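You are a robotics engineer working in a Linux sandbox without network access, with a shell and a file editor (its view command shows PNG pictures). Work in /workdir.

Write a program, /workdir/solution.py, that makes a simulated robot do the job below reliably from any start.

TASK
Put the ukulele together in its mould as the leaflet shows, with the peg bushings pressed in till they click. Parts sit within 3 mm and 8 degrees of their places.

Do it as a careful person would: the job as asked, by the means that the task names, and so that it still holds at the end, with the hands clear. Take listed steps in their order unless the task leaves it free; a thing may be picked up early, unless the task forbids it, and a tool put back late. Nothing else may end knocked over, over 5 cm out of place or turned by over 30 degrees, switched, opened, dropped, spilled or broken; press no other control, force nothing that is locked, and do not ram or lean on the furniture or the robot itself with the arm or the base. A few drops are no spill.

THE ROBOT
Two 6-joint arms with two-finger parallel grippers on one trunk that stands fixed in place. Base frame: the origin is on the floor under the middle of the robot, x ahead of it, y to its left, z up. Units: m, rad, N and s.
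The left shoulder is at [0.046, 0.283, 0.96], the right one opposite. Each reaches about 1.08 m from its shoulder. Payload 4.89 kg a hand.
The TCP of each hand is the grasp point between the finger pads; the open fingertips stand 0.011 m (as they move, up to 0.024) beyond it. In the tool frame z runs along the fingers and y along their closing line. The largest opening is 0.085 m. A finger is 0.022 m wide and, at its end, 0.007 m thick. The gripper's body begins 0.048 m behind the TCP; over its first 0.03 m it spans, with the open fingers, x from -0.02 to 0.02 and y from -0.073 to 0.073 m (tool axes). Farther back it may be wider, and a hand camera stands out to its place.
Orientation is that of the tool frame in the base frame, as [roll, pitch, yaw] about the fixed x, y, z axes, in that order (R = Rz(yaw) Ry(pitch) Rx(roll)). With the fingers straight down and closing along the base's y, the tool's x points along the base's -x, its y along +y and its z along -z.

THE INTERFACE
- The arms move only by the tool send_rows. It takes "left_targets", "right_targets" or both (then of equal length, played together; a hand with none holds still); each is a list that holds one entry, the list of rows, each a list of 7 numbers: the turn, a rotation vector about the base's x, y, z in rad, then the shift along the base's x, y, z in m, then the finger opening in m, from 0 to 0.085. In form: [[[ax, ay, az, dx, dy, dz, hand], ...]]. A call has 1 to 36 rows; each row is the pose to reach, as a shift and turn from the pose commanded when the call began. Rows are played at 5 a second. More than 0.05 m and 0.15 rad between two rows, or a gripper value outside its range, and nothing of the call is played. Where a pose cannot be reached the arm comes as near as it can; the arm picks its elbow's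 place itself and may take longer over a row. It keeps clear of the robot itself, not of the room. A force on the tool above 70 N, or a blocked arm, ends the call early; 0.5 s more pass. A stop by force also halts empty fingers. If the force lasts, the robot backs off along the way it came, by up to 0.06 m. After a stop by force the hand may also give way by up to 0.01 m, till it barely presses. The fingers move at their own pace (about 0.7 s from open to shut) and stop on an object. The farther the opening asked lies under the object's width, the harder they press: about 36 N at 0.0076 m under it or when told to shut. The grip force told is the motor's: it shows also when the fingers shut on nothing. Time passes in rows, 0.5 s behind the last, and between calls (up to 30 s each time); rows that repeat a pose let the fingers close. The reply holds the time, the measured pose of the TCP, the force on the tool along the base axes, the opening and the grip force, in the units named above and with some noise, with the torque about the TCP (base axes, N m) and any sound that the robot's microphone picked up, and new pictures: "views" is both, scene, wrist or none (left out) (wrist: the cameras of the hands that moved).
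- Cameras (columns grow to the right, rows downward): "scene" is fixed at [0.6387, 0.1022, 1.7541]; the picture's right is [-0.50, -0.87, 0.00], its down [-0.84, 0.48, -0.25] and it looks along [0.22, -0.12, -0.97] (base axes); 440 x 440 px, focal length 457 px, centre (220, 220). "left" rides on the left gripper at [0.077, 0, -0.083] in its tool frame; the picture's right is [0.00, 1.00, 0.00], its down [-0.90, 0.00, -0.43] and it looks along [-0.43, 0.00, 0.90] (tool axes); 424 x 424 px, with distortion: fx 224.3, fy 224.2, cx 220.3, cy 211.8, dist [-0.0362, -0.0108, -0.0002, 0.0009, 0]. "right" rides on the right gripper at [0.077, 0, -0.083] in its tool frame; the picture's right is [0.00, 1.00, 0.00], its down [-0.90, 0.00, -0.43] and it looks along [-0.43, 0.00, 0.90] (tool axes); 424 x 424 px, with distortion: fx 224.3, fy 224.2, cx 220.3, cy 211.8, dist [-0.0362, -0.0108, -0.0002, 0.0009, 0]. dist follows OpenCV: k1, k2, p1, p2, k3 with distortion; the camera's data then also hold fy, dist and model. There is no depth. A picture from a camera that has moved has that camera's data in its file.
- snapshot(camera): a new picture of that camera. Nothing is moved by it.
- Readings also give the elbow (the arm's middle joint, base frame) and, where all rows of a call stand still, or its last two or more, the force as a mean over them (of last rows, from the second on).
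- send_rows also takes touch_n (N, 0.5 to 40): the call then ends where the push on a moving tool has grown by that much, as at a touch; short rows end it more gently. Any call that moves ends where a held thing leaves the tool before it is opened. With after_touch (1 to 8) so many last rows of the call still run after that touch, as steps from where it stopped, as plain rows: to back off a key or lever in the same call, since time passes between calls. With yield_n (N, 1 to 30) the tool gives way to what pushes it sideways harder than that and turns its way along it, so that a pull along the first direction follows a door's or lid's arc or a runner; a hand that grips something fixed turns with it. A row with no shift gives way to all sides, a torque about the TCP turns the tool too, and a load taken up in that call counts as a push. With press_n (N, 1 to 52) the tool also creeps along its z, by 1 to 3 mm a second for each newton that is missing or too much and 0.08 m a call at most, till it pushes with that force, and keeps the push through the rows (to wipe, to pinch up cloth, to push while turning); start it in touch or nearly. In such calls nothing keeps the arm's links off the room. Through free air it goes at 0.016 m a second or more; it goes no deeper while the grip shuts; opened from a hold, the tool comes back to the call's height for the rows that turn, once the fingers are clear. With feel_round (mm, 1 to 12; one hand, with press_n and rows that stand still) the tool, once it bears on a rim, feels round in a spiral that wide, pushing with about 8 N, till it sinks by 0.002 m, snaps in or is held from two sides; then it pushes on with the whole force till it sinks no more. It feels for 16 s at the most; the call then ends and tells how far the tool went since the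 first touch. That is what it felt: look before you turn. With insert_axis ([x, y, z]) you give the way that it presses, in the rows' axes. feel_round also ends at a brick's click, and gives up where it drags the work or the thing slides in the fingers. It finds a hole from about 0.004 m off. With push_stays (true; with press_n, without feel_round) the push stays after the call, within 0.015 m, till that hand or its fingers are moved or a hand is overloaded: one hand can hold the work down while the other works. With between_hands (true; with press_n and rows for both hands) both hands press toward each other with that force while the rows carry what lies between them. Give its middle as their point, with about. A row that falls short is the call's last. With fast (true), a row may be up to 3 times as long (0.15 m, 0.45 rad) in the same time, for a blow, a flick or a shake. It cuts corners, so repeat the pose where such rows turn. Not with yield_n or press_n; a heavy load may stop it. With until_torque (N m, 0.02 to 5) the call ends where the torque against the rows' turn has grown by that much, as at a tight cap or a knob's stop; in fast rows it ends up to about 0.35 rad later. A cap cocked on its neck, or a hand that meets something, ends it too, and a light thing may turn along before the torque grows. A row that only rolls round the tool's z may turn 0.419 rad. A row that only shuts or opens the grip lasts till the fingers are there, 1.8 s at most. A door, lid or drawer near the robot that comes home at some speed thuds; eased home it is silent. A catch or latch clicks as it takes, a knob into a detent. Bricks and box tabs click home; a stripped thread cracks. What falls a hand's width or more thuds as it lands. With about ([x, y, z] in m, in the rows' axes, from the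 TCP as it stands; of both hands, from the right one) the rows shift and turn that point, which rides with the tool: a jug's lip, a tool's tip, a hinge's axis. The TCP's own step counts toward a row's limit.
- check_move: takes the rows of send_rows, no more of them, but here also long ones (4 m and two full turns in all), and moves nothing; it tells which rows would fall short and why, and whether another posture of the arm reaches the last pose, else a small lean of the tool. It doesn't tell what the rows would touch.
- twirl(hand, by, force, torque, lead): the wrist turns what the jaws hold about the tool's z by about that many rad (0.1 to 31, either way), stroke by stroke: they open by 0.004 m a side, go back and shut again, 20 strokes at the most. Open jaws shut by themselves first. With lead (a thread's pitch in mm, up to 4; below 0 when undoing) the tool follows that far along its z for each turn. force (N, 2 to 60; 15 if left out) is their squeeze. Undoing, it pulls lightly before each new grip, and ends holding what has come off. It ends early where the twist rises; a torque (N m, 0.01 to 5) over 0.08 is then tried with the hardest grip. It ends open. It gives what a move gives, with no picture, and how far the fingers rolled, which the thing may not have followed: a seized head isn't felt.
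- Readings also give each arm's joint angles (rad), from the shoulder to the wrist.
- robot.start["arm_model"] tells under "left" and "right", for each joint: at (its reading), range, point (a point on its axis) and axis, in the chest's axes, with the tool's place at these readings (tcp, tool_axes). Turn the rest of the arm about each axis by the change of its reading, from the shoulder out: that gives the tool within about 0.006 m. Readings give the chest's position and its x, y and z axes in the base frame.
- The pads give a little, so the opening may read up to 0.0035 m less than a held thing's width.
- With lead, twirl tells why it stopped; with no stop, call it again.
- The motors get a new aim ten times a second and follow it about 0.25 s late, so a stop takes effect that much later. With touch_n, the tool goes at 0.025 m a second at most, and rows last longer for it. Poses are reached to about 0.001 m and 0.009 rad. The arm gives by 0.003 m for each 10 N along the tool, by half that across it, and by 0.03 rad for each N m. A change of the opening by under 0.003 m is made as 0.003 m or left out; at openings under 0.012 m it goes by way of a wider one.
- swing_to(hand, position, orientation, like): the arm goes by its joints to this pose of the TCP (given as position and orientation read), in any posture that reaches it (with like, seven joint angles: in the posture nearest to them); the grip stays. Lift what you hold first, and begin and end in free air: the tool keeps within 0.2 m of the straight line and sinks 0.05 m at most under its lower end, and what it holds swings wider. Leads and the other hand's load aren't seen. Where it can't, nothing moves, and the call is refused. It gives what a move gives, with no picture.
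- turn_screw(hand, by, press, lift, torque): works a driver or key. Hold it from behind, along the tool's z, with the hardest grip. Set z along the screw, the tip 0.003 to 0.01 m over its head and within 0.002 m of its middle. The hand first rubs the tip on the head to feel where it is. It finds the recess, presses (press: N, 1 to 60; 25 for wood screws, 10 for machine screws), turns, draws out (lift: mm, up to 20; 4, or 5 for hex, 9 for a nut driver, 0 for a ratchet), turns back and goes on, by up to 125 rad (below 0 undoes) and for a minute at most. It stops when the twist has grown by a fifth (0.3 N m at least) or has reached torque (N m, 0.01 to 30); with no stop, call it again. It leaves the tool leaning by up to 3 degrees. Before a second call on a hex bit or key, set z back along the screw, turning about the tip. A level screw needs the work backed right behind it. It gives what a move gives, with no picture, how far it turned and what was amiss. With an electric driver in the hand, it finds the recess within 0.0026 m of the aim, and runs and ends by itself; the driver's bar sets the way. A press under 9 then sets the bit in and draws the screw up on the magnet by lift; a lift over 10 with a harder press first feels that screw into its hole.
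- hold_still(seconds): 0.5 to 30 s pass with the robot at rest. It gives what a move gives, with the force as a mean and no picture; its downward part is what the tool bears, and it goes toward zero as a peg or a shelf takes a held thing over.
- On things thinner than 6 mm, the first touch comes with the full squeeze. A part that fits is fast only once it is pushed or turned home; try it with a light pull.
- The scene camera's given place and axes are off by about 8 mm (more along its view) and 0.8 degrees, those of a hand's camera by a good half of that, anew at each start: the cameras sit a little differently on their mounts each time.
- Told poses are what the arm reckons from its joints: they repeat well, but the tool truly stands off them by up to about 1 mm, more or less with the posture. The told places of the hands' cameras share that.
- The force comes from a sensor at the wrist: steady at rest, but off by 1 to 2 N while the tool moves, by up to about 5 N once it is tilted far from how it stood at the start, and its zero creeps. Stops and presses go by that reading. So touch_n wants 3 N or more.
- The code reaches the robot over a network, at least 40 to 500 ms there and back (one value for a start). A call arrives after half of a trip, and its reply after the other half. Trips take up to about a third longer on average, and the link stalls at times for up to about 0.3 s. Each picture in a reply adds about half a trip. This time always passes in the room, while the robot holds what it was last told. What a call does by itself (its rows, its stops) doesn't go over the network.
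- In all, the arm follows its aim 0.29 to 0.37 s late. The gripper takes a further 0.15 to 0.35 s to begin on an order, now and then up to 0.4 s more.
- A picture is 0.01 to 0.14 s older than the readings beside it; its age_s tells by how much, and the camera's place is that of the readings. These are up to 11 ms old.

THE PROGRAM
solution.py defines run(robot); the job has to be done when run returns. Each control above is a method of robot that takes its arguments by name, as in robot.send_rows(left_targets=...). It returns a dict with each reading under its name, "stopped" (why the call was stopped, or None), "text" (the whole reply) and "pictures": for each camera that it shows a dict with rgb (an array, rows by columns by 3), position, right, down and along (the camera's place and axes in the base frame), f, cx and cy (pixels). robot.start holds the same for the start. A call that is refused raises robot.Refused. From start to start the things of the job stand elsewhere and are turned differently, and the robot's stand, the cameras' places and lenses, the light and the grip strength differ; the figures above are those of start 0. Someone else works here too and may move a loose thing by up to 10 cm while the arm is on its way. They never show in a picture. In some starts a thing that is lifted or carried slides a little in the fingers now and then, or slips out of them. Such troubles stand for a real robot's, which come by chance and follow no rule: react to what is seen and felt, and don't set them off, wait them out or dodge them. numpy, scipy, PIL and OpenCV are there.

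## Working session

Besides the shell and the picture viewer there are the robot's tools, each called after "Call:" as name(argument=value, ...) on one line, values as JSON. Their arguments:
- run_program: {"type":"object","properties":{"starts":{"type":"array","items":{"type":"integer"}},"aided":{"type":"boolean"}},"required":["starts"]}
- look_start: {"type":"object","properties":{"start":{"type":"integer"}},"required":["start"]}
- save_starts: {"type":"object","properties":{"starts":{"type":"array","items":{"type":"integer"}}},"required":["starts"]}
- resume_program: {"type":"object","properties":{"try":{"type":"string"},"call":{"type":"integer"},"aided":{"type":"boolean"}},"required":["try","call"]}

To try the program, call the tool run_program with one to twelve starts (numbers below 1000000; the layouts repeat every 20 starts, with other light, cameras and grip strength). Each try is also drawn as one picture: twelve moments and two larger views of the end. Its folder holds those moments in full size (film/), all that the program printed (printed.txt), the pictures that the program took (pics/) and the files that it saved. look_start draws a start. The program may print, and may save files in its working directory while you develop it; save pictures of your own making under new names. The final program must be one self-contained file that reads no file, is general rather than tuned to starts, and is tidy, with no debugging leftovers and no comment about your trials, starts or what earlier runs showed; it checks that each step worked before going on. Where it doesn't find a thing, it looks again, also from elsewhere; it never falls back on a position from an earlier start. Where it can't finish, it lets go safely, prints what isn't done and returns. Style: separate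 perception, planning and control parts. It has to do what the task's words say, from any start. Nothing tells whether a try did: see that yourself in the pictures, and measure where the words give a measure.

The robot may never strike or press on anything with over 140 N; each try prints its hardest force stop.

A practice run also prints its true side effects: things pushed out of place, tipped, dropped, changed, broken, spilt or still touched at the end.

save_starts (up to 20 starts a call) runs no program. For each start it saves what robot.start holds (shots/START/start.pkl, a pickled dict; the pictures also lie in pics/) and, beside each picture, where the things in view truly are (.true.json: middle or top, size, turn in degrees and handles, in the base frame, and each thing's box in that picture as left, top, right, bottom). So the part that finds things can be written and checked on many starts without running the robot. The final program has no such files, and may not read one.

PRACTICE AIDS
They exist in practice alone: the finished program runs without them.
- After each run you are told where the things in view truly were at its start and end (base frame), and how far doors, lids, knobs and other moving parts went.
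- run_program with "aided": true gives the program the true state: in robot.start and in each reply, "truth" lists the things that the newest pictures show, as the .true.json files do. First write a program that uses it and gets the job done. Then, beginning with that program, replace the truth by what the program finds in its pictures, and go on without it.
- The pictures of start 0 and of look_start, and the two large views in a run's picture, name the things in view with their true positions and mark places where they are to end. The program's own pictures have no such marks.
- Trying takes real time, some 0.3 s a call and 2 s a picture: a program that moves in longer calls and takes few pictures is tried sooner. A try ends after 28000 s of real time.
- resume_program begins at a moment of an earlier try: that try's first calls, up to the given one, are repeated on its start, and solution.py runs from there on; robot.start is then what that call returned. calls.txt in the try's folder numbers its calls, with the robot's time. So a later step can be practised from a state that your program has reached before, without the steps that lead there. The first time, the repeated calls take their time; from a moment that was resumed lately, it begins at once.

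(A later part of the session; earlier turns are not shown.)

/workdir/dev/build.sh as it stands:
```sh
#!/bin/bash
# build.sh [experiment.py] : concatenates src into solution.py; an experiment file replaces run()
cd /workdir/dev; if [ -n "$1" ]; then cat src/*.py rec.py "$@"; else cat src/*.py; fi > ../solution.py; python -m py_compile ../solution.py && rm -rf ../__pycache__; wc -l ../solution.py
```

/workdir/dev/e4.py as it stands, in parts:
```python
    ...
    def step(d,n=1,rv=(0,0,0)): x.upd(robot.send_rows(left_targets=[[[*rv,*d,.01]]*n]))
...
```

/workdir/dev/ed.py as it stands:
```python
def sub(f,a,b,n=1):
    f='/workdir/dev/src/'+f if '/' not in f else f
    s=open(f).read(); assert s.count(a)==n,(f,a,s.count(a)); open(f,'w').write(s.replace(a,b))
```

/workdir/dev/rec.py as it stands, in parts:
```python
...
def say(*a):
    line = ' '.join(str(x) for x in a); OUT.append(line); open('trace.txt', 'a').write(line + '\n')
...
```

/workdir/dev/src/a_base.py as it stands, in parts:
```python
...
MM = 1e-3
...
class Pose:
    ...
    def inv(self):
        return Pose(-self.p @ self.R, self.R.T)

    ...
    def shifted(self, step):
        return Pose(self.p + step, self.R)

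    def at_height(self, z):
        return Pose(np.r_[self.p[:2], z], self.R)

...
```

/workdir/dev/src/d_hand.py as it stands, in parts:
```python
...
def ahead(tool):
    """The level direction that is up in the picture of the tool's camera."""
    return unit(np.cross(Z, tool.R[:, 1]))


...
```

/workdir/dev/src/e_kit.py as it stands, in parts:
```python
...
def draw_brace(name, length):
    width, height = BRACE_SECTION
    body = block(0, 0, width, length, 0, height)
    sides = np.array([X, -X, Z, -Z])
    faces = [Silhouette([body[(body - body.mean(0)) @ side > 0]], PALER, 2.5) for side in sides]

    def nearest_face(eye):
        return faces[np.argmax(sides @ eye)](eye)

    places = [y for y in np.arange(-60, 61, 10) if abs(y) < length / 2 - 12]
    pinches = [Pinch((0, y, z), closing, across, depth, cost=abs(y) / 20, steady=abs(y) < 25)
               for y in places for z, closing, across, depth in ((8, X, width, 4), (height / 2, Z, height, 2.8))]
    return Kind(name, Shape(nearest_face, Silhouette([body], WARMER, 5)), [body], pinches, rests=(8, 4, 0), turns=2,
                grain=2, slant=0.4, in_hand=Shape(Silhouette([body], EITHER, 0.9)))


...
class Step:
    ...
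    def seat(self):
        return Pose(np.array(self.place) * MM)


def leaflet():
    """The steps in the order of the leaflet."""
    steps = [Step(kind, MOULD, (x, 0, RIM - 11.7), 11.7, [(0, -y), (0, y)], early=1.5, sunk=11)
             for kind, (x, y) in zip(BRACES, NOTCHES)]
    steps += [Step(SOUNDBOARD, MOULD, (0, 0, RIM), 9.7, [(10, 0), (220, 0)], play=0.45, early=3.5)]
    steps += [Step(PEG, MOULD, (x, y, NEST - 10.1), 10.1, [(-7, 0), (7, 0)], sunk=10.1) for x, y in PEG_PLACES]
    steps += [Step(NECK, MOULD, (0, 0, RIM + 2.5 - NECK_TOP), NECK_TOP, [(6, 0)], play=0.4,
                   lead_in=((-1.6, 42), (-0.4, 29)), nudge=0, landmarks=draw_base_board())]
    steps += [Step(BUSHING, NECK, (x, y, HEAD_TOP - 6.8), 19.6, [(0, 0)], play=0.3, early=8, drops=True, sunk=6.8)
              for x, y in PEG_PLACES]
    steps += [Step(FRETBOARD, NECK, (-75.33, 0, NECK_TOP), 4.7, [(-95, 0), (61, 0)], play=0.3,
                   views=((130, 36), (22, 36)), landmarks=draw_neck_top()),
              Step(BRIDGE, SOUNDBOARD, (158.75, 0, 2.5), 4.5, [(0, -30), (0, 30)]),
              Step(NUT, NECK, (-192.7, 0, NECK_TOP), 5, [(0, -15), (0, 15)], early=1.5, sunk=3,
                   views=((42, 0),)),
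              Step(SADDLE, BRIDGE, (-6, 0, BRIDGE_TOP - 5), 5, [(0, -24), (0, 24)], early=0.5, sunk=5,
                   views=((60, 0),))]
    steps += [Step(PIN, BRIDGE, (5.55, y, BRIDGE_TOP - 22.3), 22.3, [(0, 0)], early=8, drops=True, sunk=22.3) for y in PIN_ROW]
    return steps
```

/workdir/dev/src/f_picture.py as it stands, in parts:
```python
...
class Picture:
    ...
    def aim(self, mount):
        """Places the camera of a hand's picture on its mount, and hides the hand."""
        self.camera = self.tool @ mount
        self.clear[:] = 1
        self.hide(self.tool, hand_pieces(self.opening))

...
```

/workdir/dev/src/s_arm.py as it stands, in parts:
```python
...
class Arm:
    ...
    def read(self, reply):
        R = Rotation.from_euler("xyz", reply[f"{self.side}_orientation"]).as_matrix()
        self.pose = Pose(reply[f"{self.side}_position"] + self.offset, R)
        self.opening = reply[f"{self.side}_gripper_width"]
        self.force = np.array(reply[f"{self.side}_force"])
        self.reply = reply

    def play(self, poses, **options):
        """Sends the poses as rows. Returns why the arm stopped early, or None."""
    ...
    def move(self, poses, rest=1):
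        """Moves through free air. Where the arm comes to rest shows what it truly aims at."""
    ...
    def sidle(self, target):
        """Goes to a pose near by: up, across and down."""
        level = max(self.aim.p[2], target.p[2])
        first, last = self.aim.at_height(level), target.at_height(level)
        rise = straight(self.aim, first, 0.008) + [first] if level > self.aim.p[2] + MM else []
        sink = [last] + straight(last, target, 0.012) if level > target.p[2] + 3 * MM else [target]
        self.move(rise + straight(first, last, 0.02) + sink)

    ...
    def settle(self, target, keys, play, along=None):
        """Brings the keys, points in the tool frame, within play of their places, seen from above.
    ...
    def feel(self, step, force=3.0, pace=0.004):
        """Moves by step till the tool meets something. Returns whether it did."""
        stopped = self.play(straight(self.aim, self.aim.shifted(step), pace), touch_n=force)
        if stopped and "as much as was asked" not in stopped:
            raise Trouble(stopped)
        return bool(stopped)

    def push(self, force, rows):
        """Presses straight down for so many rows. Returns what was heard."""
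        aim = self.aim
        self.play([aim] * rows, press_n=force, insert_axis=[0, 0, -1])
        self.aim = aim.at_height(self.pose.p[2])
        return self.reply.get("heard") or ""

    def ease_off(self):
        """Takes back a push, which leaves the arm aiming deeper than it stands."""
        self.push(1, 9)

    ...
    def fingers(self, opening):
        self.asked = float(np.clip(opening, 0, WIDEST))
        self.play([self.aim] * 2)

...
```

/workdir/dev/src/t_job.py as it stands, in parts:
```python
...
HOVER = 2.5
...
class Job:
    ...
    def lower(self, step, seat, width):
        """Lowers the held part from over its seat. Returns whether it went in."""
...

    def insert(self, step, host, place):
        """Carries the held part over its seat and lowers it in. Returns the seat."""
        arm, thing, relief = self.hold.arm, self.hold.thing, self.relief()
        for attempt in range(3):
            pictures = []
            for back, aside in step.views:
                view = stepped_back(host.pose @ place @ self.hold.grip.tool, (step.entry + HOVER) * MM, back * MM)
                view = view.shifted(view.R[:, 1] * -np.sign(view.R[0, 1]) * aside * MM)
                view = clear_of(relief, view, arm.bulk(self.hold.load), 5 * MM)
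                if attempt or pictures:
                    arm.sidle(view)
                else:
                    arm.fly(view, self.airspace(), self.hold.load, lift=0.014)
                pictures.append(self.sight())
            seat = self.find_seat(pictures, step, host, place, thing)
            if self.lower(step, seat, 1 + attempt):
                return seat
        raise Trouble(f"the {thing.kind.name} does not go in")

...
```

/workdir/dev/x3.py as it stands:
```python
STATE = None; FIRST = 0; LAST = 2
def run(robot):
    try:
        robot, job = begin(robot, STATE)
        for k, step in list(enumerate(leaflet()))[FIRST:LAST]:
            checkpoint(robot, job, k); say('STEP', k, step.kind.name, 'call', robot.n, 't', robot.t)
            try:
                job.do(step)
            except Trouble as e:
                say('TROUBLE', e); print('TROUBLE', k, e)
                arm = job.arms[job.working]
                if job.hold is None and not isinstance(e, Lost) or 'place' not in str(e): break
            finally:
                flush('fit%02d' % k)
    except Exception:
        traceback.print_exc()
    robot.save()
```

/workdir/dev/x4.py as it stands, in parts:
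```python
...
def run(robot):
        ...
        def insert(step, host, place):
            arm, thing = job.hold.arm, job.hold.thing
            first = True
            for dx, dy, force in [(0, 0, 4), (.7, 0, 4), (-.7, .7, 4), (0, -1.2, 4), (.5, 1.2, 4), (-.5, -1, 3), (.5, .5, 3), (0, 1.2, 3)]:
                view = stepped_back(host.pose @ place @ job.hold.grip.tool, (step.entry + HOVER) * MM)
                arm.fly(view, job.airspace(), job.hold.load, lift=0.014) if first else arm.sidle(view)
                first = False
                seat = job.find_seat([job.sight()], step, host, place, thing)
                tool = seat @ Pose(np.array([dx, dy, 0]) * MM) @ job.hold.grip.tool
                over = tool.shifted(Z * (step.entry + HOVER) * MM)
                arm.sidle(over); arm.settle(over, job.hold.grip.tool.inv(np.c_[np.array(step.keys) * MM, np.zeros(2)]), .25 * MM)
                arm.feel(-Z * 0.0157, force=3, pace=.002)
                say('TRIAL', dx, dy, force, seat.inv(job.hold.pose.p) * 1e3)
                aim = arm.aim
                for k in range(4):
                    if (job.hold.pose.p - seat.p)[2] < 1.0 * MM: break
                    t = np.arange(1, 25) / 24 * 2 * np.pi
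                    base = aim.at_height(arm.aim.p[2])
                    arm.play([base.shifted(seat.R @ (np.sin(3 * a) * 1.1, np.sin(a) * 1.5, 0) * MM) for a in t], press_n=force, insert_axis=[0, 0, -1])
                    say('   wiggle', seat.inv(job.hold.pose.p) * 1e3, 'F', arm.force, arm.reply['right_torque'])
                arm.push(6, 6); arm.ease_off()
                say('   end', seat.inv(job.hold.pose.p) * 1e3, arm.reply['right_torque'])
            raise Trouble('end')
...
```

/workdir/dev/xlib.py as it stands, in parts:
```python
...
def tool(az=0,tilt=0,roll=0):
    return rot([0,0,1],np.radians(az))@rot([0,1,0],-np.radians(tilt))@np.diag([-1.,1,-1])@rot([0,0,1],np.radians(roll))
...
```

View /workdir/runs/032_start20/fit.png

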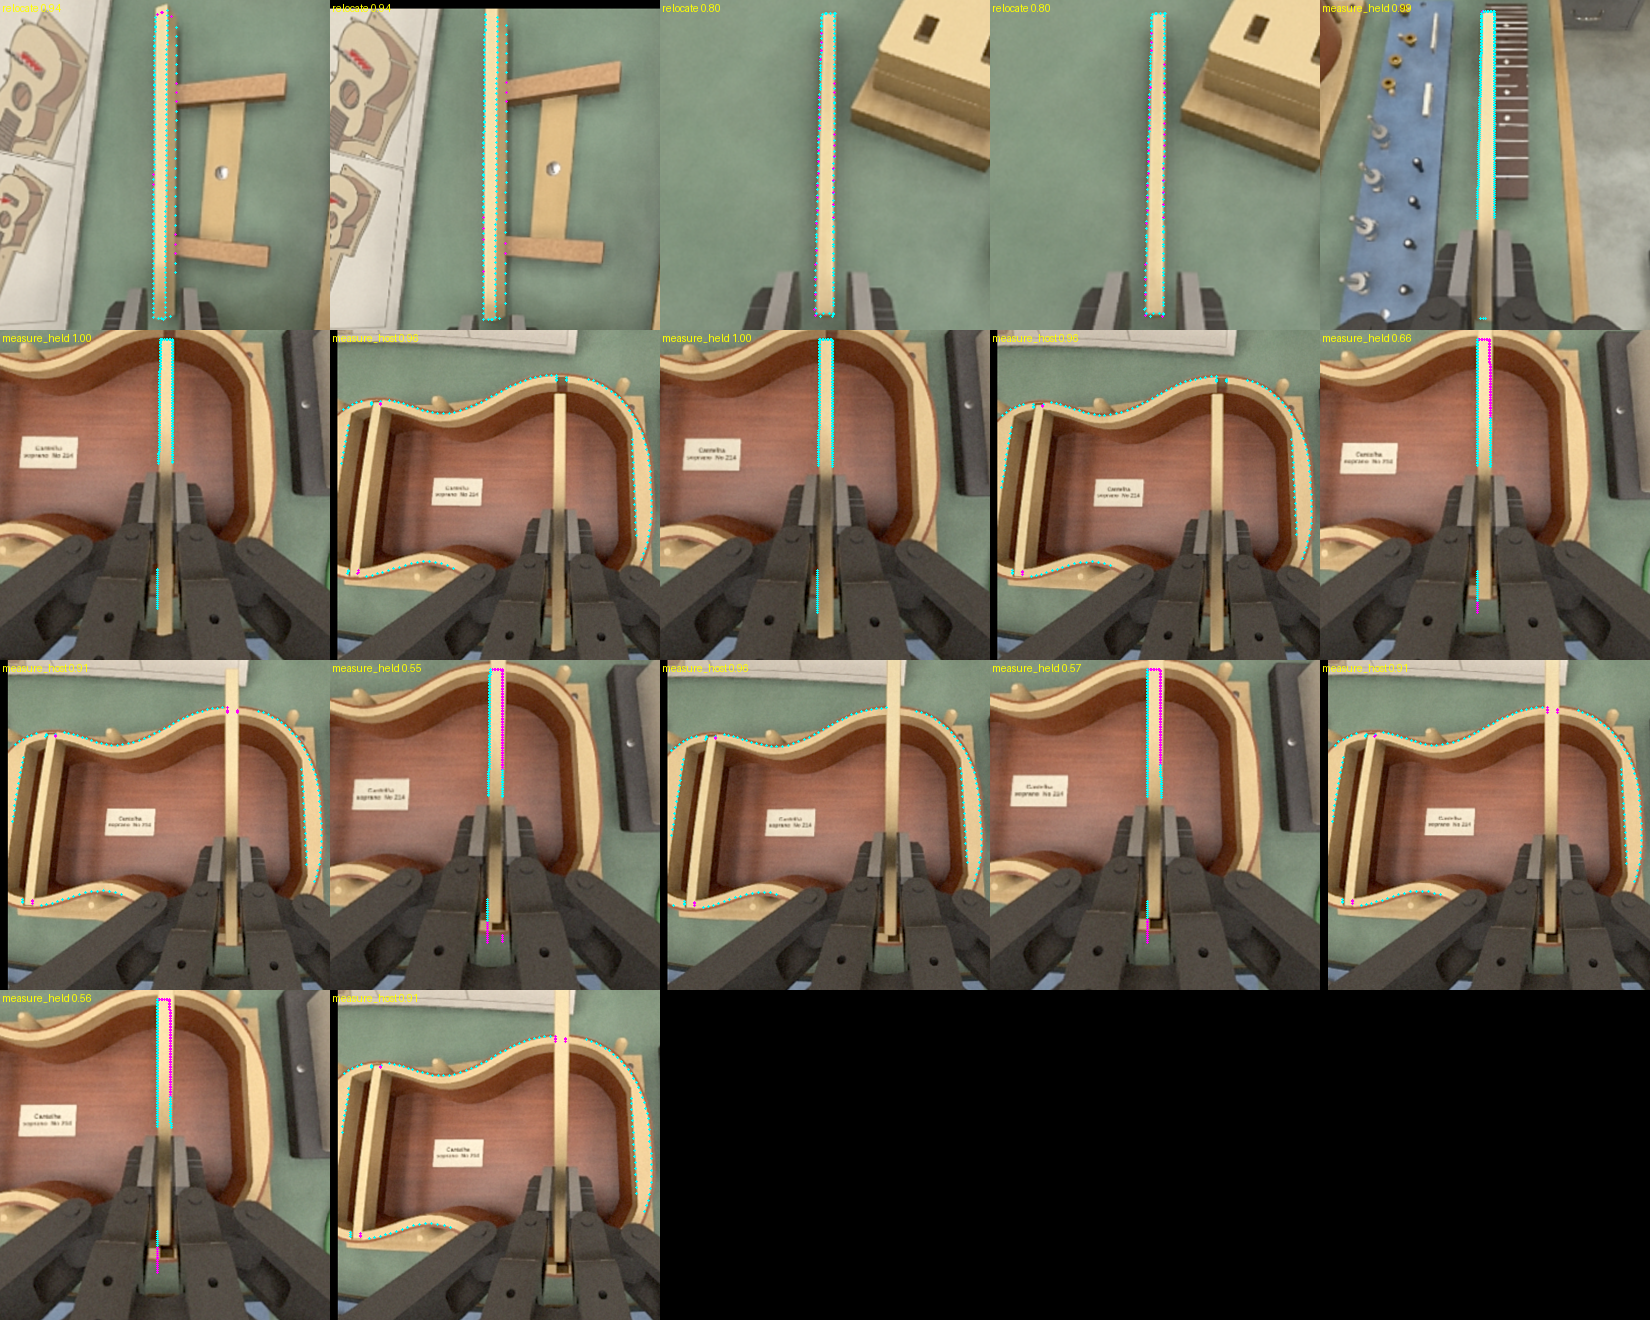

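```bash
cd /workdir/dev; python - <<'E'
from ed import sub
sub('src/e_kit.py','((8, X, width, 4), (height / 2, Z, height, 2.8))','((7, X, width, 5.6), (height / 2, Z, height, 2.6))')
sub('src/s_arm.py','''    def ease_off(self):''','''    def rub(self, pose, sway, force):
        """Presses down while swaying twice to both sides of the pose."""
        pose = pose.at_height(self.aim.p[2])
        self.play([pose.shifted(sway * np.sin(angle)) for angle in np.linspace(0, 4 * np.pi, 17)] + [pose],
                  press_n=force, insert_axis=[0, 0, -1])
        self.aim = pose.at_height(self.pose.p[2])

    def ease_off(self):''')
s=open('x4.py').read()
a=s.index('                aim = arm.aim'); b=s.index("                arm.push(6, 6)")
s=s[:a]+'''                for along in (-.7, .8, -1.2, 1.2):
                    if (job.hold.pose.p - seat.p)[2] < 1.5 * MM: break
                    arm.rub(tool.shifted(ahead(tool) * along * MM), seat.R[:, 0] * 1.1 * MM, force)
                    say('   rub', along, seat.inv(job.hold.pose.p) * 1e3, 'F', arm.force)
'''+s[b:]
s=s.replace("[(0, 0, 4), (.7, 0, 4), (-.7, .7, 4), (0, -1.2, 4), (.5, 1.2, 4), (-.5, -1, 3), (.5, .5, 3), (0, 1.2, 3)]","[(0, 0, 5), (.7, 0, 5), (-.7, .7, 5), (0, -.8, 5), (.5, .8, 5), (-.5, -.8, 5), (.5, .5, 7), (0, .9, 7), (0, 0, 7), (-.6, -.5, 7)]")
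open('x4.py','w').write(s)
E
./build.sh x4.py
```

```text
2138 ../solution.py
```

Call:
resume_program(try="031_start20", call=51)

```text
start 20: the program ran to its end; ended at 457 s after 143 calls; force stops 0; side effects: uke brace long is still touched; picture: runs/033_start20/film.png
truly, at the start (base frame, m): short brace middle [1.025, 0.117, 0.754], turned 1.0 degrees; long brace middle [1.074, 0.113, 0.754], turned 5.0 degrees; soundboard middle [0.757, 0.241, 0.756], turned -90.0 degrees; ukulele neck middle [0.885, 0.194, 0.768], turned -90.0 degrees; fretboard middle [0.701, -0.131, 0.754], turned -90.0 degrees; bridge middle [0.699, 0.05, 0.744], turned 20.0 degrees; tuning peg middle [0.813, 0.055, 0.769], turned -90.0 degrees; bridge pin middle [0.777, 0.06, 0.759], turned -90.0 degrees; tuning peg middle [0.813, 0.013, 0.769], turned -90.0 degrees; bridge pin middle [0.777, 0.026, 0.759], turned -90.0 degrees; tuning peg middle [0.813, -0.029, 0.769], turned -90.0 degrees; bridge pin middle [0.777, -0.008, 0.759], turned -90.0 degrees; tuning peg middle [0.813, -0.071, 0.769], turned -90.0 degrees; bridge pin middle [0.777, -0.042, 0.759], turned -90.0 degrees; string nut middle [0.777, -0.115, 0.756], turned 0.0 degrees; saddle middle [0.777, -0.2, 0.756], turned 0.0 degrees
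truly, at the end (base frame, m): short brace middle [0.96, -0.047, 0.798], turned 90.0 degrees; long brace middle [0.95, -0.182, 0.801], turned -90.0 degrees; soundboard middle [0.757, 0.241, 0.756], turned -90.0 degrees; ukulele neck middle [0.885, 0.194, 0.768], turned -90.0 degrees; fretboard middle [0.701, -0.131, 0.754], turned -90.0 degrees; bridge middle [0.699, 0.05, 0.744], turned 20.0 degrees; tuning peg middle [0.813, 0.055, 0.769], turned -90.0 degrees; bridge pin middle [0.777, 0.06, 0.759], turned -90.0 degrees; tuning peg middle [0.813, 0.013, 0.769], turned -90.0 degrees; bridge pin middle [0.777, 0.026, 0.759], turned -90.0 degrees; tuning peg middle [0.813, -0.029, 0.769], turned -90.0 degrees; bridge pin middle [0.777, -0.008, 0.759], turned -90.0 degrees; tuning peg middle [0.813, -0.071, 0.769], turned -90.0 degrees; bridge pin middle [0.777, -0.042, 0.759], turned -90.0 degrees; string nut middle [0.777, -0.115, 0.756], turned 0.0 degrees; saddle middle [0.777, -0.2, 0.756], turned 0.0 degrees
Traceback (most recent call last):
  File "solution.py", line 2135, in run
    job.do(step)
    ~~~~~~^^^^^^
  File "solution.py", line 1973, in do
    return self.fit(step, thing, host, plan)
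           ~~~~~~~~^^^^^^^^^^^^^^^^^^^^^^^^^
  File "solution.py", line 2096, in fit
    say('  plan', plan.side, pd(thing), '|', gd(plan.fetch or plan.grip, thing.pose), '|', gd(plan.grip, plan.seat), 'call', self.robot.n); _fit(self, step, thing, host, plan)
                                                                                                                                            ~~~~^^^^^^^^^^^^^^^^^^^^^^^^^^^^^^^
  File "solution.py", line 1959, in fit
    seat = self.insert(step, host, place)
  File "solution.py", line 2133, in insert
    raise Trouble('end')
<run_path>.Trouble: end
```

```bash
cd /workdir/runs; d=$(ls -d 0*/ | tail -1); echo $d; sed -n '/ plan /,$p' $d/trace.txt | grep -v -E 'measure_host|push|settle|feel' | cut -c1-130
```

```text
033_start20/
  plan right long brace [997.1 308.1 746.2] yaw21.7 up[ 0. -0.  1.] | A [ 0 60] w7 lean46 az-68 | A [  0 -10] w7 lean34 az-0 call 
   relocate [-0.44  0.17 -0.46 -1.45 -3.23 -0.9 ] sd [0.05 0.15 0.36 4.08 6.   0.73] m0.82 n340
   fingers 0.0 6.7 F [-1.1 -0.5 -0.5]
   measure_held [  0.21  -0.04  -0.11 -12.29  -1.35  -0.38] sd [0.13 0.06 0.39 3.92 3.19 0.7 ] m1.00 n248
   fingers 0.0 7.2 F [ 1.3 -0.4 -1.5]
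   fingers 18.7 18.8 F [-1.  -0.2 -1.4]
   measure_held [ 0.04  0.12 -0.16 -0.08 -5.92  2.57] sd [ 0.51  0.06  0.38  8.67 10.57  0.69] m1.00 n184
TRIAL 0 0 5 [ 0.    0.03 10.04]
   rub -0.7 [-0.3   0.03  9.94] F [ 1.4 -0.9  4.9]
   rub 0.8 [-0.58  1.36  9.76] F [ 1.1 -0.4  4.6]
   rub -1.2 [ 0.69 -0.52  7.41] F [ 3.2 -2.6  5.1]
   rub 1.2 [0.82 1.12 2.09] F [-2.2 -4.4  4.6]
   end [0.79 1.01 0.43] [0.01, 0.36, 0.02]
   measure_held [  0.7   -0.06  -0.28   0.24 -17.6   -8.28] sd [ 0.53  0.06  0.38  8.67 10.69  0.78] m1.00 n182
TRIAL 0.7 0 5 [ 0.57  0.33 -1.35]
   end [ 1.01  0.14 -0.79] [0.03, 0.27, -0.02]
   measure_held [-0.74  0.01 -0.17  0.28 -4.83  3.71] sd [ 0.54  0.06  0.38  8.67 10.67  0.75] m0.99 n189
TRIAL -0.7 0.7 5 [-0.85  0.5   9.27]
   rub -0.7 [0.14 0.15 6.6 ] F [ 2.6 -1.   3.9]
   rub 0.8 [-0.06  1.85  4.1 ] F [ 1.8 -1.1  4. ]
   rub -1.2 [0.14 0.28 2.82] F [ 6.1 -0.2  4.5]
   rub 1.2 [-0.03  1.84  2.73] F [ 1.9 -1.3  5.7]
   end [-0.03  1.76  3.59] [0.1, 0.29, 0.05]
   measure_held [-2.2   0.    0.26 -0.06 26.85  5.01] sd [ 0.53  0.06  0.38  8.67 10.61  0.75] m1.00 n189
TRIAL 0 -0.8 5 [ 0.26 -0.99 12.3 ]
   rub -0.7 [-0.34 -1.1  10.12] F [ 2.5 -1.1  4.1]
   rub 0.8 [ 0.29 -0.2   8.92] F [ 1.9 -0.6  4.7]
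   rub -1.2 [ 0.06 -1.93  7.21] F [ 2.8 -0.9  4.6]
   rub 1.2 [-0.   -1.44  6.64] F [-4.5 -2.2  5.2]
   end [-0.28 -1.34  6.74] [0.12, 0.43, 0.09]
   measure_held [-1.24  0.02 -0.18 -0.03 -4.96 -0.07] sd [ 0.55  0.05  0.38  8.67 10.79  0.7 ] m0.97 n192
TRIAL 0.5 0.8 5 [0.2  0.16 9.51]
   rub -0.7 [0.6  0.08 5.85] F [ 2.  -0.7  4.3]
   rub 0.8 [0.9  1.76 3.91] F [ 1.9 -1.1  4.3]
   rub -1.2 [ 0.61 -0.26  1.39] F [ 2.2 -1.2  4.1]
   end [ 0.83 -0.28  0.05] [0.09, 0.31, 0.02]
   measure_held [ -1.74   0.09  -0.3    0.13 -12.41   1.35] sd [ 0.64  0.06  0.39  8.68 11.78  0.97] m0.88 n195
TRIAL -0.5 -0.8 5 [-0.63 -0.81  0.12]
   end [-0.43 -0.65  0.06] [0.14, 0.32, 0.06]
   measure_held [ -1.1   -0.08  -0.36   0.41 -16.31  -4.66] sd [ 0.65  0.07  0.38  8.68 11.8   1.28] m0.83 n201
TRIAL 0.5 0.5 7 [ 0.44 -0.04 -0.61]
   end [ 0.56  0.06 -0.61] [0.13, 0.32, 0.04]
   measure_held [ -0.39  -0.12  -0.35   0.53 -16.26  -3.89] sd [ 0.68  0.06  0.38  8.68 11.63  0.99] m0.90 n194
TRIAL 0 0.9 7 [ 0.21  0.88 -0.85]
   end [ 0.06  0.84 -1.21] [0.12, 0.36, 0.05]
   measure_held [ -0.81   0.05  -0.31  -0.13 -16.54   1.28] sd [ 0.68  0.06  0.38  8.67 11.68  0.91] m0.91 n201
TRIAL 0 0 7 [ 0.01 -0.38 -1.02]
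   end [ 0.11 -0.25 -1.8 ] [0.11, 0.29, 0.04]
   measure_held [ -0.61  -0.03  -0.38   0.53 -18.62   1.39] sd [ 0.7   0.06  0.38  8.68 11.59  0.88] m0.87 n201
TRIAL -0.6 -0.5 7 [-0.57 -0.77 -0.92]
   end [-0.44 -0.87 -0.52] [0.1, 0.34, 0.04]
```

```bash
cd /workdir/dev; python - <<'E'
from ed import sub
s=open('src/s_arm.py').read()
a=s.index('    def rub('); b=s.index('    def ease_off(')
open('src/s_arm.py','w').write(s[:a]+s[b:])
sub('src/t_job.py','''    def insert(self''','''    def jog_in(self, step, seat):
        """Lays a brace on the rim and jogs it sideways till it drops into its notches. Returns whether it did.

        It is laid a little short, so that the far end drops first and can be slid to its notch's back.
        """
        arm, tool = self.hold.arm, seat @ self.hold.grip.tool
        far, aside = ahead(tool), seat.R[:, 0]
        over = tool.shifted((Z * (step.entry + HOVER) - far * 0.9) * MM)
        arm.sidle(over)
        arm.settle(over, self.hold.grip.tool.inv(np.c_[np.array(step.keys) * MM, np.zeros(2)]), step.play * MM)
        arm.feel(-Z * (HOVER + 0.3) * MM, pace=0.002)
        for _ in range(4):
            arm.fingers(0.0125)
            arm.move([arm.aim.shifted(aside * way * MM) for way in (2, 3.2, 4.2, 4.2, 0, -2, -3.2, -4.2, -4.2, 0)])
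            arm.fingers(0)
            if arm.opening < 3 * MM:
                return True
            arm.feel(far * 3 * MM, pace=0.001)
        return False

    def insert(self''')
sub('src/t_job.py','if self.lower(step, seat, 1 + attempt):','if self.jog_in(step, seat) if thing.kind in BRACES else self.lower(step, seat, 1 + attempt):')
sub('src/e_kit.py','[(0, -y), (0, y)], early=1.5, sunk=11)','[(0, -y), (0, y)], play=0.4, sunk=11)')
s=open('x3.py').read().replace("STATE = None; FIRST = 0; LAST = 2","STATE = None; FIRST = 0; LAST = 2")
E
./build.sh x3.py
```

```text
2138 ../solution.py
```

Call:
run_program(starts=[20,22,34,37])

```text
start 20: the program ran to its end; ended at 316 s after 140 calls; force stops 0; side effects: none; picture: runs/034_start20/film.png
truly, at the start (base frame, m): short brace middle [1.025, 0.117, 0.754], turned 1.0 degrees; long brace middle [1.074, 0.113, 0.754], turned 5.0 degrees; soundboard middle [0.757, 0.241, 0.756], turned -90.0 degrees; ukulele neck middle [0.885, 0.194, 0.768], turned -90.0 degrees; fretboard middle [0.701, -0.131, 0.754], turned -90.0 degrees; bridge middle [0.699, 0.05, 0.744], turned 20.0 degrees; tuning peg middle [0.813, 0.055, 0.769], turned -90.0 degrees; bridge pin middle [0.777, 0.06, 0.759], turned -90.0 degrees; tuning peg middle [0.813, 0.013, 0.769], turned -90.0 degrees; bridge pin middle [0.777, 0.026, 0.759], turned -90.0 degrees; tuning peg middle [0.813, -0.029, 0.769], turned -90.0 degrees; bridge pin middle [0.777, -0.008, 0.759], turned -90.0 degrees; tuning peg middle [0.813, -0.071, 0.769], turned -90.0 degrees; bridge pin middle [0.777, -0.042, 0.759], turned -90.0 degrees; string nut middle [0.777, -0.115, 0.756], turned 0.0 degrees; saddle middle [0.777, -0.2, 0.756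], turned 0.0 degrees
truly, at the end (base frame, m): short brace middle [0.991, 0.328, 0.746], turned 24.0 degrees; long brace middle [1.074, 0.113, 0.754], turned 5.0 degrees; soundboard middle [0.757, 0.241, 0.756], turned -90.0 degrees; ukulele neck middle [0.885, 0.194, 0.768], turned -90.0 degrees; fretboard middle [0.701, -0.131, 0.754], turned -90.0 degrees; bridge middle [0.699, 0.05, 0.744], turned 20.0 degrees; tuning peg middle [0.813, 0.013, 0.769], turned -90.0 degrees; string nut middle [0.777, -0.115, 0.756], turned 0.0 degrees; saddle middle [0.777, -0.2, 0.756], turned 0.0 degrees; peg bushing middle [0.816, -0.13, 0.759], turned -97.0 degrees; peg bushing middle [0.813, -0.159, 0.759], turned -90.0 degrees; peg bushing middle [0.801, -0.188, 0.759], turned -88.0 degrees; peg bushing middle [0.813, -0.231, 0.759], turned -90.0 degrees; dome knob middle [0.749, 0.414, 0.749], turned -90.0 degrees; tortoiseshell scratchplate middle [0.898, 0.512, 0.753], turned -90.0 degrees; output jack middle [0.753, 0.474, 0.755], turned -90.0 degrees
TROUBLE 0 the short brace is not in

start 22: the program ran to its end; ended at 290 s after 137 calls; force stops 0; side effects: none; picture: runs/034_start22/film.png
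truly, at the start (base frame, m): short brace middle [1.008, 0.144, 0.746], turned -3.0 degrees; long brace middle [1.072, 0.089, 0.754], turned 8.0 degrees; soundboard middle [0.752, 0.24, 0.756], turned -94.0 degrees; ukulele neck middle [0.885, 0.194, 0.768], turned -90.0 degrees; fretboard middle [0.703, -0.128, 0.754], turned -87.0 degrees; bridge middle [0.702, 0.05, 0.744], turned -17.0 degrees; tuning peg middle [0.813, 0.055, 0.769], turned -90.0 degrees; bridge pin middle [0.777, 0.06, 0.759], turned -90.0 degrees; tuning peg middle [0.813, 0.013, 0.769], turned -90.0 degrees; tuning peg middle [0.813, -0.029, 0.769], turned -90.0 degrees; tuning peg middle [0.813, -0.071, 0.769], turned -90.0 degrees; string nut middle [0.777, -0.115, 0.756], turned 0.0 degrees; saddle middle [0.777, -0.2, 0.756], turned 0.0 degrees; peg bushing middle [0.806, -0.11, 0.759], turned -84.0 degrees; peg bushing middle [0.806, -0.157, 0.759], turned -111.0 degrees; peg bushing middle [0.817, -0.201, 0.759], turned -93.0 degrees
truly, at the end (base frame, m): short brace middle [0.991, 0.329, 0.746], turned 24.0 degrees; long brace middle [1.072, 0.089, 0.754], turned 8.0 degrees; soundboard middle [0.752, 0.24, 0.756], turned -94.0 degrees; ukulele neck middle [0.885, 0.194, 0.768], turned -90.0 degrees; fretboard middle [0.703, -0.128, 0.754], turned -87.0 degrees; bridge middle [0.702, 0.05, 0.744], turned -17.0 degrees; string nut middle [0.777, -0.115, 0.756], turned 0.0 degrees; saddle middle [0.777, -0.2, 0.756], turned 0.0 degrees; peg bushing middle [0.806, -0.11, 0.759], turned -84.0 degrees; peg bushing middle [0.806, -0.157, 0.759], turned -111.0 degrees; peg bushing middle [0.817, -0.201, 0.759], turned -93.0 degrees; peg bushing middle [0.804, -0.231, 0.759], turned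 -97.0 degrees; dome knob middle [0.749, 0.414, 0.749], turned -90.0 degrees; tortoiseshell scratchplate middle [0.898, 0.512, 0.753], turned -90.0 degrees; output jack middle [0.753, 0.474, 0.755], turned -90.0 degrees; dome knob middle [0.697, 0.414, 0.749], turned -90.0 degrees
TROUBLE 0 the short brace is not in

start 34: the program ran to its end; ended at 212 s after 84 calls; force stops 0; side effects: none; picture: runs/034_start34/film.png
truly, at the start (base frame, m): short brace middle [1.009, 0.115, 0.743], turned 2.0 degrees; long brace middle [1.072, 0.14, 0.754], turned -4.0 degrees; soundboard middle [0.757, 0.241, 0.756], turned -90.0 degrees; ukulele neck middle [0.885, 0.194, 0.768], turned -90.0 degrees; fretboard middle [0.701, -0.131, 0.754], turned -90.0 degrees; bridge middle [0.683, 0.065, 0.744], turned 27.0 degrees; tuning peg middle [0.813, 0.055, 0.769], turned -90.0 degrees; tuning peg middle [0.813, 0.013, 0.769], turned -90.0 degrees; tuning peg middle [0.813, -0.029, 0.769], turned -90.0 degrees; tuning peg middle [0.813, -0.071, 0.769], turned -90.0 degrees; string nut middle [0.777, -0.115, 0.756], turned 0.0 degrees; saddle middle [0.777, -0.2, 0.756], turned 0.0 degrees; peg bushing middle [0.808, -0.118, 0.759], turned -101.0 degrees; peg bushing middle [0.821, -0.157, 0.759], turned -81.0 degrees; peg bushing middle [0.813, -0.195, 0.759], turned -90.0 degrees; peg bushing middle [0.813, -0.231, 0.759], turned -90.0 degrees
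truly, at the end (base frame, m): short brace middle [1.005, 0.212, 0.743], turned -178.0 degrees; long brace middle [1.072, 0.14, 0.754], turned -4.0 degrees; soundboard middle [0.757, 0.241, 0.756], turned -90.0 degrees; ukulele neck middle [0.885, 0.194, 0.768], turned -90.0 degrees; fretboard middle [0.701, -0.131, 0.754], turned -90.0 degrees; bridge middle [0.683, 0.065, 0.744], turned 27.0 degrees; tuning peg middle [0.813, 0.055, 0.769], turned -90.0 degrees; bridge pin middle [0.777, 0.06, 0.759], turned -90.0 degrees; tuning peg middle [0.813, 0.013, 0.769], turned -90.0 degrees; bridge pin middle [0.777, 0.026, 0.759], turned -90.0 degrees; tuning peg middle [0.813, -0.029, 0.769], turned -90.0 degrees; bridge pin middle [0.777, -0.008, 0.759], turned -90.0 degrees; tuning peg middle [0.813, -0.071, 0.769], turned -90.0 degrees; string nut middle [0.777, -0.115, 0.756], turned 0.0 degrees; saddle middle [0.777, -0.2, 0.756], turned 0.0 degrees; peg bushing middle [0.808, -0.118, 0.759], turned -101.0 degrees
the short brace is out of reach
the short brace is out of reach
the short brace is out of reach
the short brace is out of reach
TROUBLE 0 the short brace is not in

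start 37: the program ran to its end; ended at 126 s after 52 calls; force stops 0; side effects: none; picture: runs/034_start37/film.png
truly, at the start (base frame, m): short brace middle [1.001, 0.086, 0.746], turned 0.0 degrees; long brace middle [1.061, 0.094, 0.754], turned -5.0 degrees; soundboard middle [0.757, 0.241, 0.756], turned -90.0 degrees; ukulele neck middle [0.885, 0.194, 0.768], turned -90.0 degrees; fretboard middle [0.701, -0.131, 0.754], turned -90.0 degrees; bridge middle [0.692, 0.047, 0.744], turned -16.0 degrees; tuning peg middle [0.813, 0.055, 0.769], turned -90.0 degrees; bridge pin middle [0.777, 0.06, 0.759], turned -90.0 degrees; tuning peg middle [0.813, 0.013, 0.769], turned -90.0 degrees; bridge pin middle [0.777, 0.026, 0.759], turned -90.0 degrees; tuning peg middle [0.813, -0.029, 0.769], turned -90.0 degrees; bridge pin middle [0.777, -0.008, 0.759], turned -90.0 degrees; tuning peg middle [0.813, -0.071, 0.769], turned -90.0 degrees; bridge pin middle [0.777, -0.042, 0.759], turned -90.0 degrees; string nut middle [0.777, -0.115, 0.756], turned 0.0 degrees; saddle middle [0.777, -0.2, 0.756], turned 0.0 degrees
truly, at the end (base frame, m): short brace middle [1.001, 0.086, 0.746], turned 0.0 degrees; long brace middle [1.061, 0.094, 0.754], turned -5.0 degrees; soundboard middle [0.757, 0.241, 0.756], turned -90.0 degrees; ukulele neck middle [0.885, 0.194, 0.768], turned -90.0 degrees; fretboard middle [0.701, -0.131, 0.754], turned -90.0 degrees; bridge middle [0.692, 0.047, 0.744], turned -16.0 degrees; tuning peg middle [0.813, 0.055, 0.769], turned -90.0 degrees; tuning peg middle [0.813, 0.013, 0.769], turned -90.0 degrees; bridge pin middle [0.777, 0.026, 0.759], turned -90.0 degrees; tuning peg middle [0.813, -0.029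, 0.769], turned -90.0 degrees; bridge pin middle [0.777, -0.008, 0.759], turned -90.0 degrees; tuning peg middle [0.813, -0.071, 0.769], turned -90.0 degrees; bridge pin middle [0.777, -0.042, 0.759], turned -90.0 degrees; string nut middle [0.777, -0.115, 0.756], turned 0.0 degrees; saddle middle [0.777, -0.2, 0.756], turned 0.0 degrees; peg bushing middle [0.813, -0.104, 0.759], turned -119.0 degrees
the short brace is out of reach
the short brace is out of reach
the short brace is out of reach
the short brace is out of reach
the short brace is out of reach
the short brace is out of reach
the short brace is out of reach
the short brace is out of reach
TROUBLE 0 the short brace is not in
```

```bash
cd /workdir/runs; n=$(ls -d 0*/ | tail -1 | cut -c1-3); for d in ${n}_*; do echo == $d; grep -v -E 'measure_host|relocate|settle' $d/trace.txt | cut -c1-140 | grep -v 'fingers 12.5'; done
```

```text
== 034_start20
missing []
STEP 0 short brace call 19 t 37.0
  ferry short brace [1024.9  116.2  754.1] yaw0.9 up[ 0.01 -0.    1.  ] lean22 az-21 roll20 call 24
   feel 3.0 asked -15.0 went [  5.5  -0.3 -14.4] False F [-0.8 -0.4  0.5] w 0.0133
   fingers 0.0 7.2 F [ 0.9 -0.4  2.5]
   feel 2.5 asked -18.0 went [  0.2   0.  -12.5] True F [0.1 0.  2.1] w 0.0067
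   fingers 22.0 22.0 F [-0.5 -0.1  1.4]
   look_for [990.42 326.76 746.22] ['short brace [991.2 327.3 746.3] yaw24.0 up[ 0. -0.  1.]']
  ferry short brace [991.  327.5 745.9] yaw24.1 up[ 0. -0.  1.] lean0 az-4 roll0 call 39
   feel 3.0 asked -16.0 went [ -0.3   0.  -15.8] False F [-0.1  0.3  0.7] w 0.0119
   fingers 0.0 6.7 F [-0.3  0.1  0.7]
   feel 2.5 asked -18.0 went [ -0.3  -0.1 -12.1] True F [-0.5  0.2  1.2] w 0.0067
   fingers 22.0 22.0 F [-0.3  0.1  0.4]
   look_for [990.07 326.34 746.48] ['short brace [990.9 326.3 746.3] yaw23.7 up[ 0. -0.  1.]']
  ferry short brace [990.5 326.4 746.1] yaw23.7 up[ 0. -0.  1.] lean0 az15 roll0 call 54
   feel 3.0 asked -16.0 went [ -0.1   0.1 -15.4] False F [0.  0.1 0.8] w 0.0128
   fingers 0.0 6.7 F [ 0.  -0.1  0.7]
   feel 2.5 asked -18.0 went [ -0.6  -0.1 -12.6] True F [-0.3  0.3  1.6] w 0.0067
   fingers 22.0 22.0 F [0.6 0.7 0.2]
   look_for [990.27 327.01 746.33] ['short brace [991.2 327.4 746.3] yaw23.9 up[ 0. -0.  1.]']
  ferry short brace [990.8 327.3 746.3] yaw23.9 up[ 0. -0.  1.] lean0 az-13 roll0 call 69
   feel 3.0 asked -16.0 went [  0.3   0.8 -15.2] False F [0.2 0.6 1.5] w 0.0125
   fingers 0.0 6.7 F [0.8 0.5 1.2]
   feel 2.5 asked -18.0 went [  0.6   0.3 -12.3] True F [0.1 0.2 1.2] w 0.0067
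   fingers 22.0 22.0 F [0.4 0.6 0.6]
   look_for [990.96 326.51 745.98] ['short brace [991.7 326.8 746.4] yaw24.0 up[ 0. -0.  1.]']
  ferry short brace [991.2 326.9 745.8] yaw24.1 up[ 0. -0.  1.] lean0 az-1 roll0 call 84
   feel 3.0 asked -16.0 went [ -0.3  -0.1 -16.3] False F [0.4 0.8 0.1] w 0.0125
   fingers 0.0 6.7 F [0.2 0.8 0.2]
   feel 2.5 asked -18.0 went [  0.4   0.3 -12.9] True F [-0.2  0.5  0.7] w 0.0067
   fingers 22.0 22.0 F [0.1 0.8 0.3]
   look_for [991.07 326.94 745.74] ['short brace [991.9 326.4 746. ] yaw24.1 up[ 0. -0.  1.]']
  ferry short brace [991.5 326.6 745.7] yaw24.1 up[0. 0. 1.] lean0 az26 roll0 call 99
   feel 3.0 asked -16.0 went [ -0.2   0.3 -16. ] False F [0.  0.7 1.1] w 0.0125
   fingers 0.0 6.7 F [0.2 0.5 0.9]
   feel 2.5 asked -18.0 went [  0.7   0.1 -12.7] True F [-0.7  0.7  0.8] w 0.0067
   fingers 22.0 22.0 F [-0.9  1.2  0.4]
   look_for [990.98 326.67 745.79] ['short brace [991.8 326.6 746. ] yaw24.0 up[ 0. -0.  1.]']
  ferry short brace [991.4 326.8 745.8] yaw24.0 up[ 0.01 -0.    1.  ] lean0 az9 roll0 call 114
   feel 3.0 asked -16.0 went [  0.3  -0.2 -15.7] False F [0.4 1.  1. ] w 0.0119
   fingers 0.0 6.7 F [0.7 0.6 0.9]
   feel 2.5 asked -18.0 went [  0.8   0.2 -12.3] True F [0.4 0.4 1.5] w 0.0067
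   fingers 22.0 22.0 F [0.5 0.5 0.9]
   look_for [990.46 327.22 745.67] ['short brace [991.4 327.4 746.3] yaw24.0 up[0. 0. 1.]']
  ferry short brace [990.9 327.3 745.9] yaw24.1 up[0. 0. 1.] lean0 az54 roll0 call 129
   feel 3.0 asked -16.0 went [  0.    0.1 -15.9] False F [0.1 0.4 1.2] w 0.0128
   fingers 0.0 6.7 F [0.2 0.2 1.4]
   feel 2.5 asked -18.0 went [ -0.3  -0.4 -12.8] True F [0.  0.2 0.5] w 0.0067
   fingers 22.0 22.0 F [0.  0.4 0.1]
   look_for [990.86 326.3  746.32] ['short brace [991.1 326.9 746.4] yaw23.8 up[ 0. -0.  1.]']
TROUBLE the short brace is not in
== 034_start22
missing []
STEP 0 short brace call 19 t 34.0
  shove short brace [1008.4  143.9  745.2] yaw-183.5 up[-0. -0.  1.] lean25 az-45 [  9.49 120.32  -0.36] call 24
   feel 3.0 asked -12.0 went [  0.1   0.3 -12.5] False F [ 0.2 -0.2  0.8] w 0.0
   look_for [1017.97  264.41  745.18] ['short brace [1015.7  263.5  745.9] yaw-183.0 up[ 0. -0.  1.]']
  ferry short brace [1016.   263.1  745.3] yaw-183.0 up[-0. -0.  1.] lean13 az-41 roll10 call 36
   feel 3.0 asked -15.8 went [  2.3  -0.2 -16.1] False F [-0.1 -0.4  1.4] w 0.012
   fingers 0.0 6.7 F [-0.2 -0.2  1.2]
   feel 2.5 asked -18.0 went [  0.   -0.2 -11.9] True F [0.3 0.  1.7] w 0.0067
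   fingers 22.0 22.1 F [0.1 0.3 1. ]
   look_for [990.51 328.09 745.8 ] ['short brace [991.9 329.  745.2] yaw23.9 up[0. 0. 1.]']
  ferry short brace [992.  329.  745.3] yaw24.1 up[0. 0. 1.] lean0 az97 roll0 call 51
   feel 3.0 asked -16.0 went [ -0.1  -0.4 -16.1] False F [-0.5  0.   0.9] w 0.012
   fingers 0.0 6.7 F [-0.3  0.3  0.9]
   feel 2.5 asked -18.0 went [ -0.8  -0.5 -12.7] True F [-0.8  0.   1.9] w 0.0067
   fingers 22.0 22.1 F [-0.7 -0.2  1.4]
   look_for [989.94 328.06 745.09] ['short brace [991.5 328.9 745.1] yaw24.2 up[-0.  0.  1.]']
  ferry short brace [991.8 328.1 745.6] yaw24.2 up[-0.  0.  1.] lean0 az124 roll0 call 66
   feel 3.0 asked -16.0 went [ -0.6   0.2 -16.1] False F [ 0.2 -0.5  0.7] w 0.0127
   fingers 0.0 6.7 F [ 0.3 -0.5  1. ]
   feel 2.5 asked -18.0 went [  0.4   0.  -12.2] True F [-0.3 -0.4  1.9] w 0.0067
   fingers 22.0 22.1 F [-0.3 -0.1  1.1]
   look_for [990.18 328.1  745.24] ['short brace [991.5 329.3 745.7] yaw24.0 up[0. 0. 1.]']
  ferry short brace [991.9 328.8 745.5] yaw24.0 up[0. 0. 1.] lean0 az70 roll0 call 81
   feel 3.0 asked -16.0 went [ -0.1  -0.1 -15.3] False F [-0.3  0.1  1.1] w 0.012
   fingers 0.0 7.2 F [-0.4  0.2  0.7]
   feel 2.5 asked -18.0 went [ -0.4  -0.2 -12.5] True F [-0.2  0.2  1.5] w 0.0067
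   fingers 22.0 22.1 F [0.  0.3 0.9]
   look_for [990.21 328.06 744.86] ['short brace [991.4 328.8 745.3] yaw24.1 up[-0. -0.  1.]']
  ferry short brace [991.5 329.  745.4] yaw24.1 up[-0.  0.  1.] lean0 az165 roll0 call 96
   feel 3.0 asked -16.0 went [ -0.1  -0.2 -15.9] False F [ 0.  -0.5  1. ] w 0.0127
   fingers 0.0 7.2 F [ 0.3 -0.4  1.1]
   feel 2.5 asked -18.0 went [  0.1   0.4 -12.1] True F [-0.4 -0.1  1.6] w 0.0067
   fingers 22.0 22.1 F [-0.5 -0.1  0.9]
   look_for [990.63 328.35 745.41] ['short brace [991.9 329.4 745.2] yaw23.9 up[-0. -0.  1.]']
  ferry short brace [992.  328.9 745.3] yaw24.0 up[-0.  0.  1.] lean0 az140 roll0 call 111
   feel 3.0 asked -16.0 went [ -0.3   0.  -15.6] False F [-0.1 -0.3  0.7] w 0.012
   fingers 0.0 6.7 F [-0.4  0.2  1.3]
   feel 2.5 asked -18.0 went [  0.3  -0.2 -12.3] True F [-0.4  0.   2. ] w 0.0067
   fingers 22.0 22.1 F [-0.1 -0.1  1.4]
   look_for [990.32 328.05 745.79] ['short brace [991.5 329.4 745.3] yaw24.1 up[ 0. -0.  1.]']
  ferry short brace [991.7 329.1 745.4] yaw24.1 up[0. 0. 1.] lean0 az97 roll0 call 126
   feel 3.0 asked -16.0 went [  0.1  -0.2 -16. ] False F [-0.5 -0.2  1.1] w 0.012
   fingers 0.0 7.2 F [-0.7  0.3  1.7]
   feel 2.5 asked -18.0 went [ -0.5  -0.2 -11.9] True F [-0.4 -0.1  2. ] w 0.0067
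   fingers 22.0 22.1 F [-1.  -0.1  1.3]
   look_for [989.77 327.95 745.47] ['short brace [991.1 329.2 745.5] yaw23.8 up[-0.  0.  1.]']
TROUBLE the short brace is not in
== 034_start34
missing []
STEP 0 short brace call 19 t 39.7
  shove short brace [1008.1  114.7  743.2] yaw-178.4 up[-1.    0.    0.01] lean36 az-60 [-0.54 97.97  0.22] call 24
   feel 3.0 asked -12.0 went [ -0.1   0.1 -11.9] False F [-0.1 -1.4  0.2] w 0.0
   look_for [1007.33  213.2   743.21] ['short brace [1004.9  194.   743. ] yaw2.9 up[-1. -0. -0.]']
  shove short brace [1004.7  194.1  742.5] yaw3.0 up[-1.    0.01 -0.  ] lean19 az-30 [-0.47 15.18 -0.05] call 36
   feel 3.0 asked -12.0 went [  0.7   0.1 -11.8] False F [ 0.1 -0.5  0.3] w 0.0
   look_for [1004.3   209.24  742.48] ['short brace [1004.4  205.8  743.3] yaw2.8 up[-1. -0.  0.]']
  shove short brace [1004.1  205.7  743.2] yaw2.8 up[-1.  0.  0.] lean18 az-15 [-0.33  6.69  0.  ] call 48
   feel 3.0 asked -12.0 went [ -0.1   0.2 -11.6] False F [ 0.1 -0.4 -0.1] w 0.0
   look_for [1003.57  212.31  743.21] ['short brace [1004.3  208.9  742.9] yaw2.8 up[-1.  0. -0.]']
  shove short brace [1004.   208.5  743. ] yaw2.8 up[-1.    0.01  0.  ] lean25 az-60 [-0.31  6.29  0.  ] call 60
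   feel 3.0 asked -12.0 went [ -0.2   0.2 -11.4] False F [ 0.4 -0.4  0. ] w 0.0
   look_for [1003.59  215.18  743.03] ['short brace [1004.   212.1  743. ] yaw2.8 up[-1.  0. -0.]']
   look_for [1004.03  212.15  742.98] ['short brace [1004.   212.1  743. ] yaw2.7 up[-1.  0. -0.]']
   look_for [1003.97  212.05  742.97] ['short brace [1004.1  212.2  743.3] yaw2.7 up[-1.  0. -0.]']
   look_for [1004.09  212.22  743.28] ['short brace [1004.2  212.2  742.9] yaw2.7 up[-1.  0. -0.]']
   look_for [1004.2   212.16  742.92] ['short brace [1004.   212.1  743.1] yaw2.7 up[-1.  0. -0.]']
TROUBLE the short brace is not in
== 034_start37
missing []
STEP 0 short brace call 19 t 35.3
   look_for [1000.57   84.84  745.64] ['short brace [1000.5   84.9  745.9] yaw-180.1 up[ 0. -0.  1.]']
   look_for [1000.5    84.87  745.93] ['short brace [1000.4   84.8  745.6] yaw-0.1 up[-0. -0.  1.]']
   look_for [1000.36   84.82  745.6 ] ['short brace [1000.5   84.9  745.3] yaw-0.2 up[-0. -0.  1.]']
   look_for [1000.47   84.86  745.34] ['short brace [1000.4   84.9  745.9] yaw-0.1 up[-0. -0.  1.]']
   look_for [1000.39   84.88  745.93] ['short brace [1000.5   84.9  745.7] yaw-0.1 up[-0.  0.  1.]']
   look_for [1000.48   84.94  745.66] ['short brace [1000.4   84.8  745.7] yaw-0.2 up[-0. -0.  1.]']
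   look_for [1000.45   84.84  745.74] ['short brace [1000.5   84.8  745.5] yaw-0.2 up[-0. -0.  1.]']
   look_for [1000.53   84.75  745.53] ['short brace [1000.6   84.8  745.3] yaw-180.2 up[ 0. -0.  1.]']
TROUBLE the short brace is not in
```

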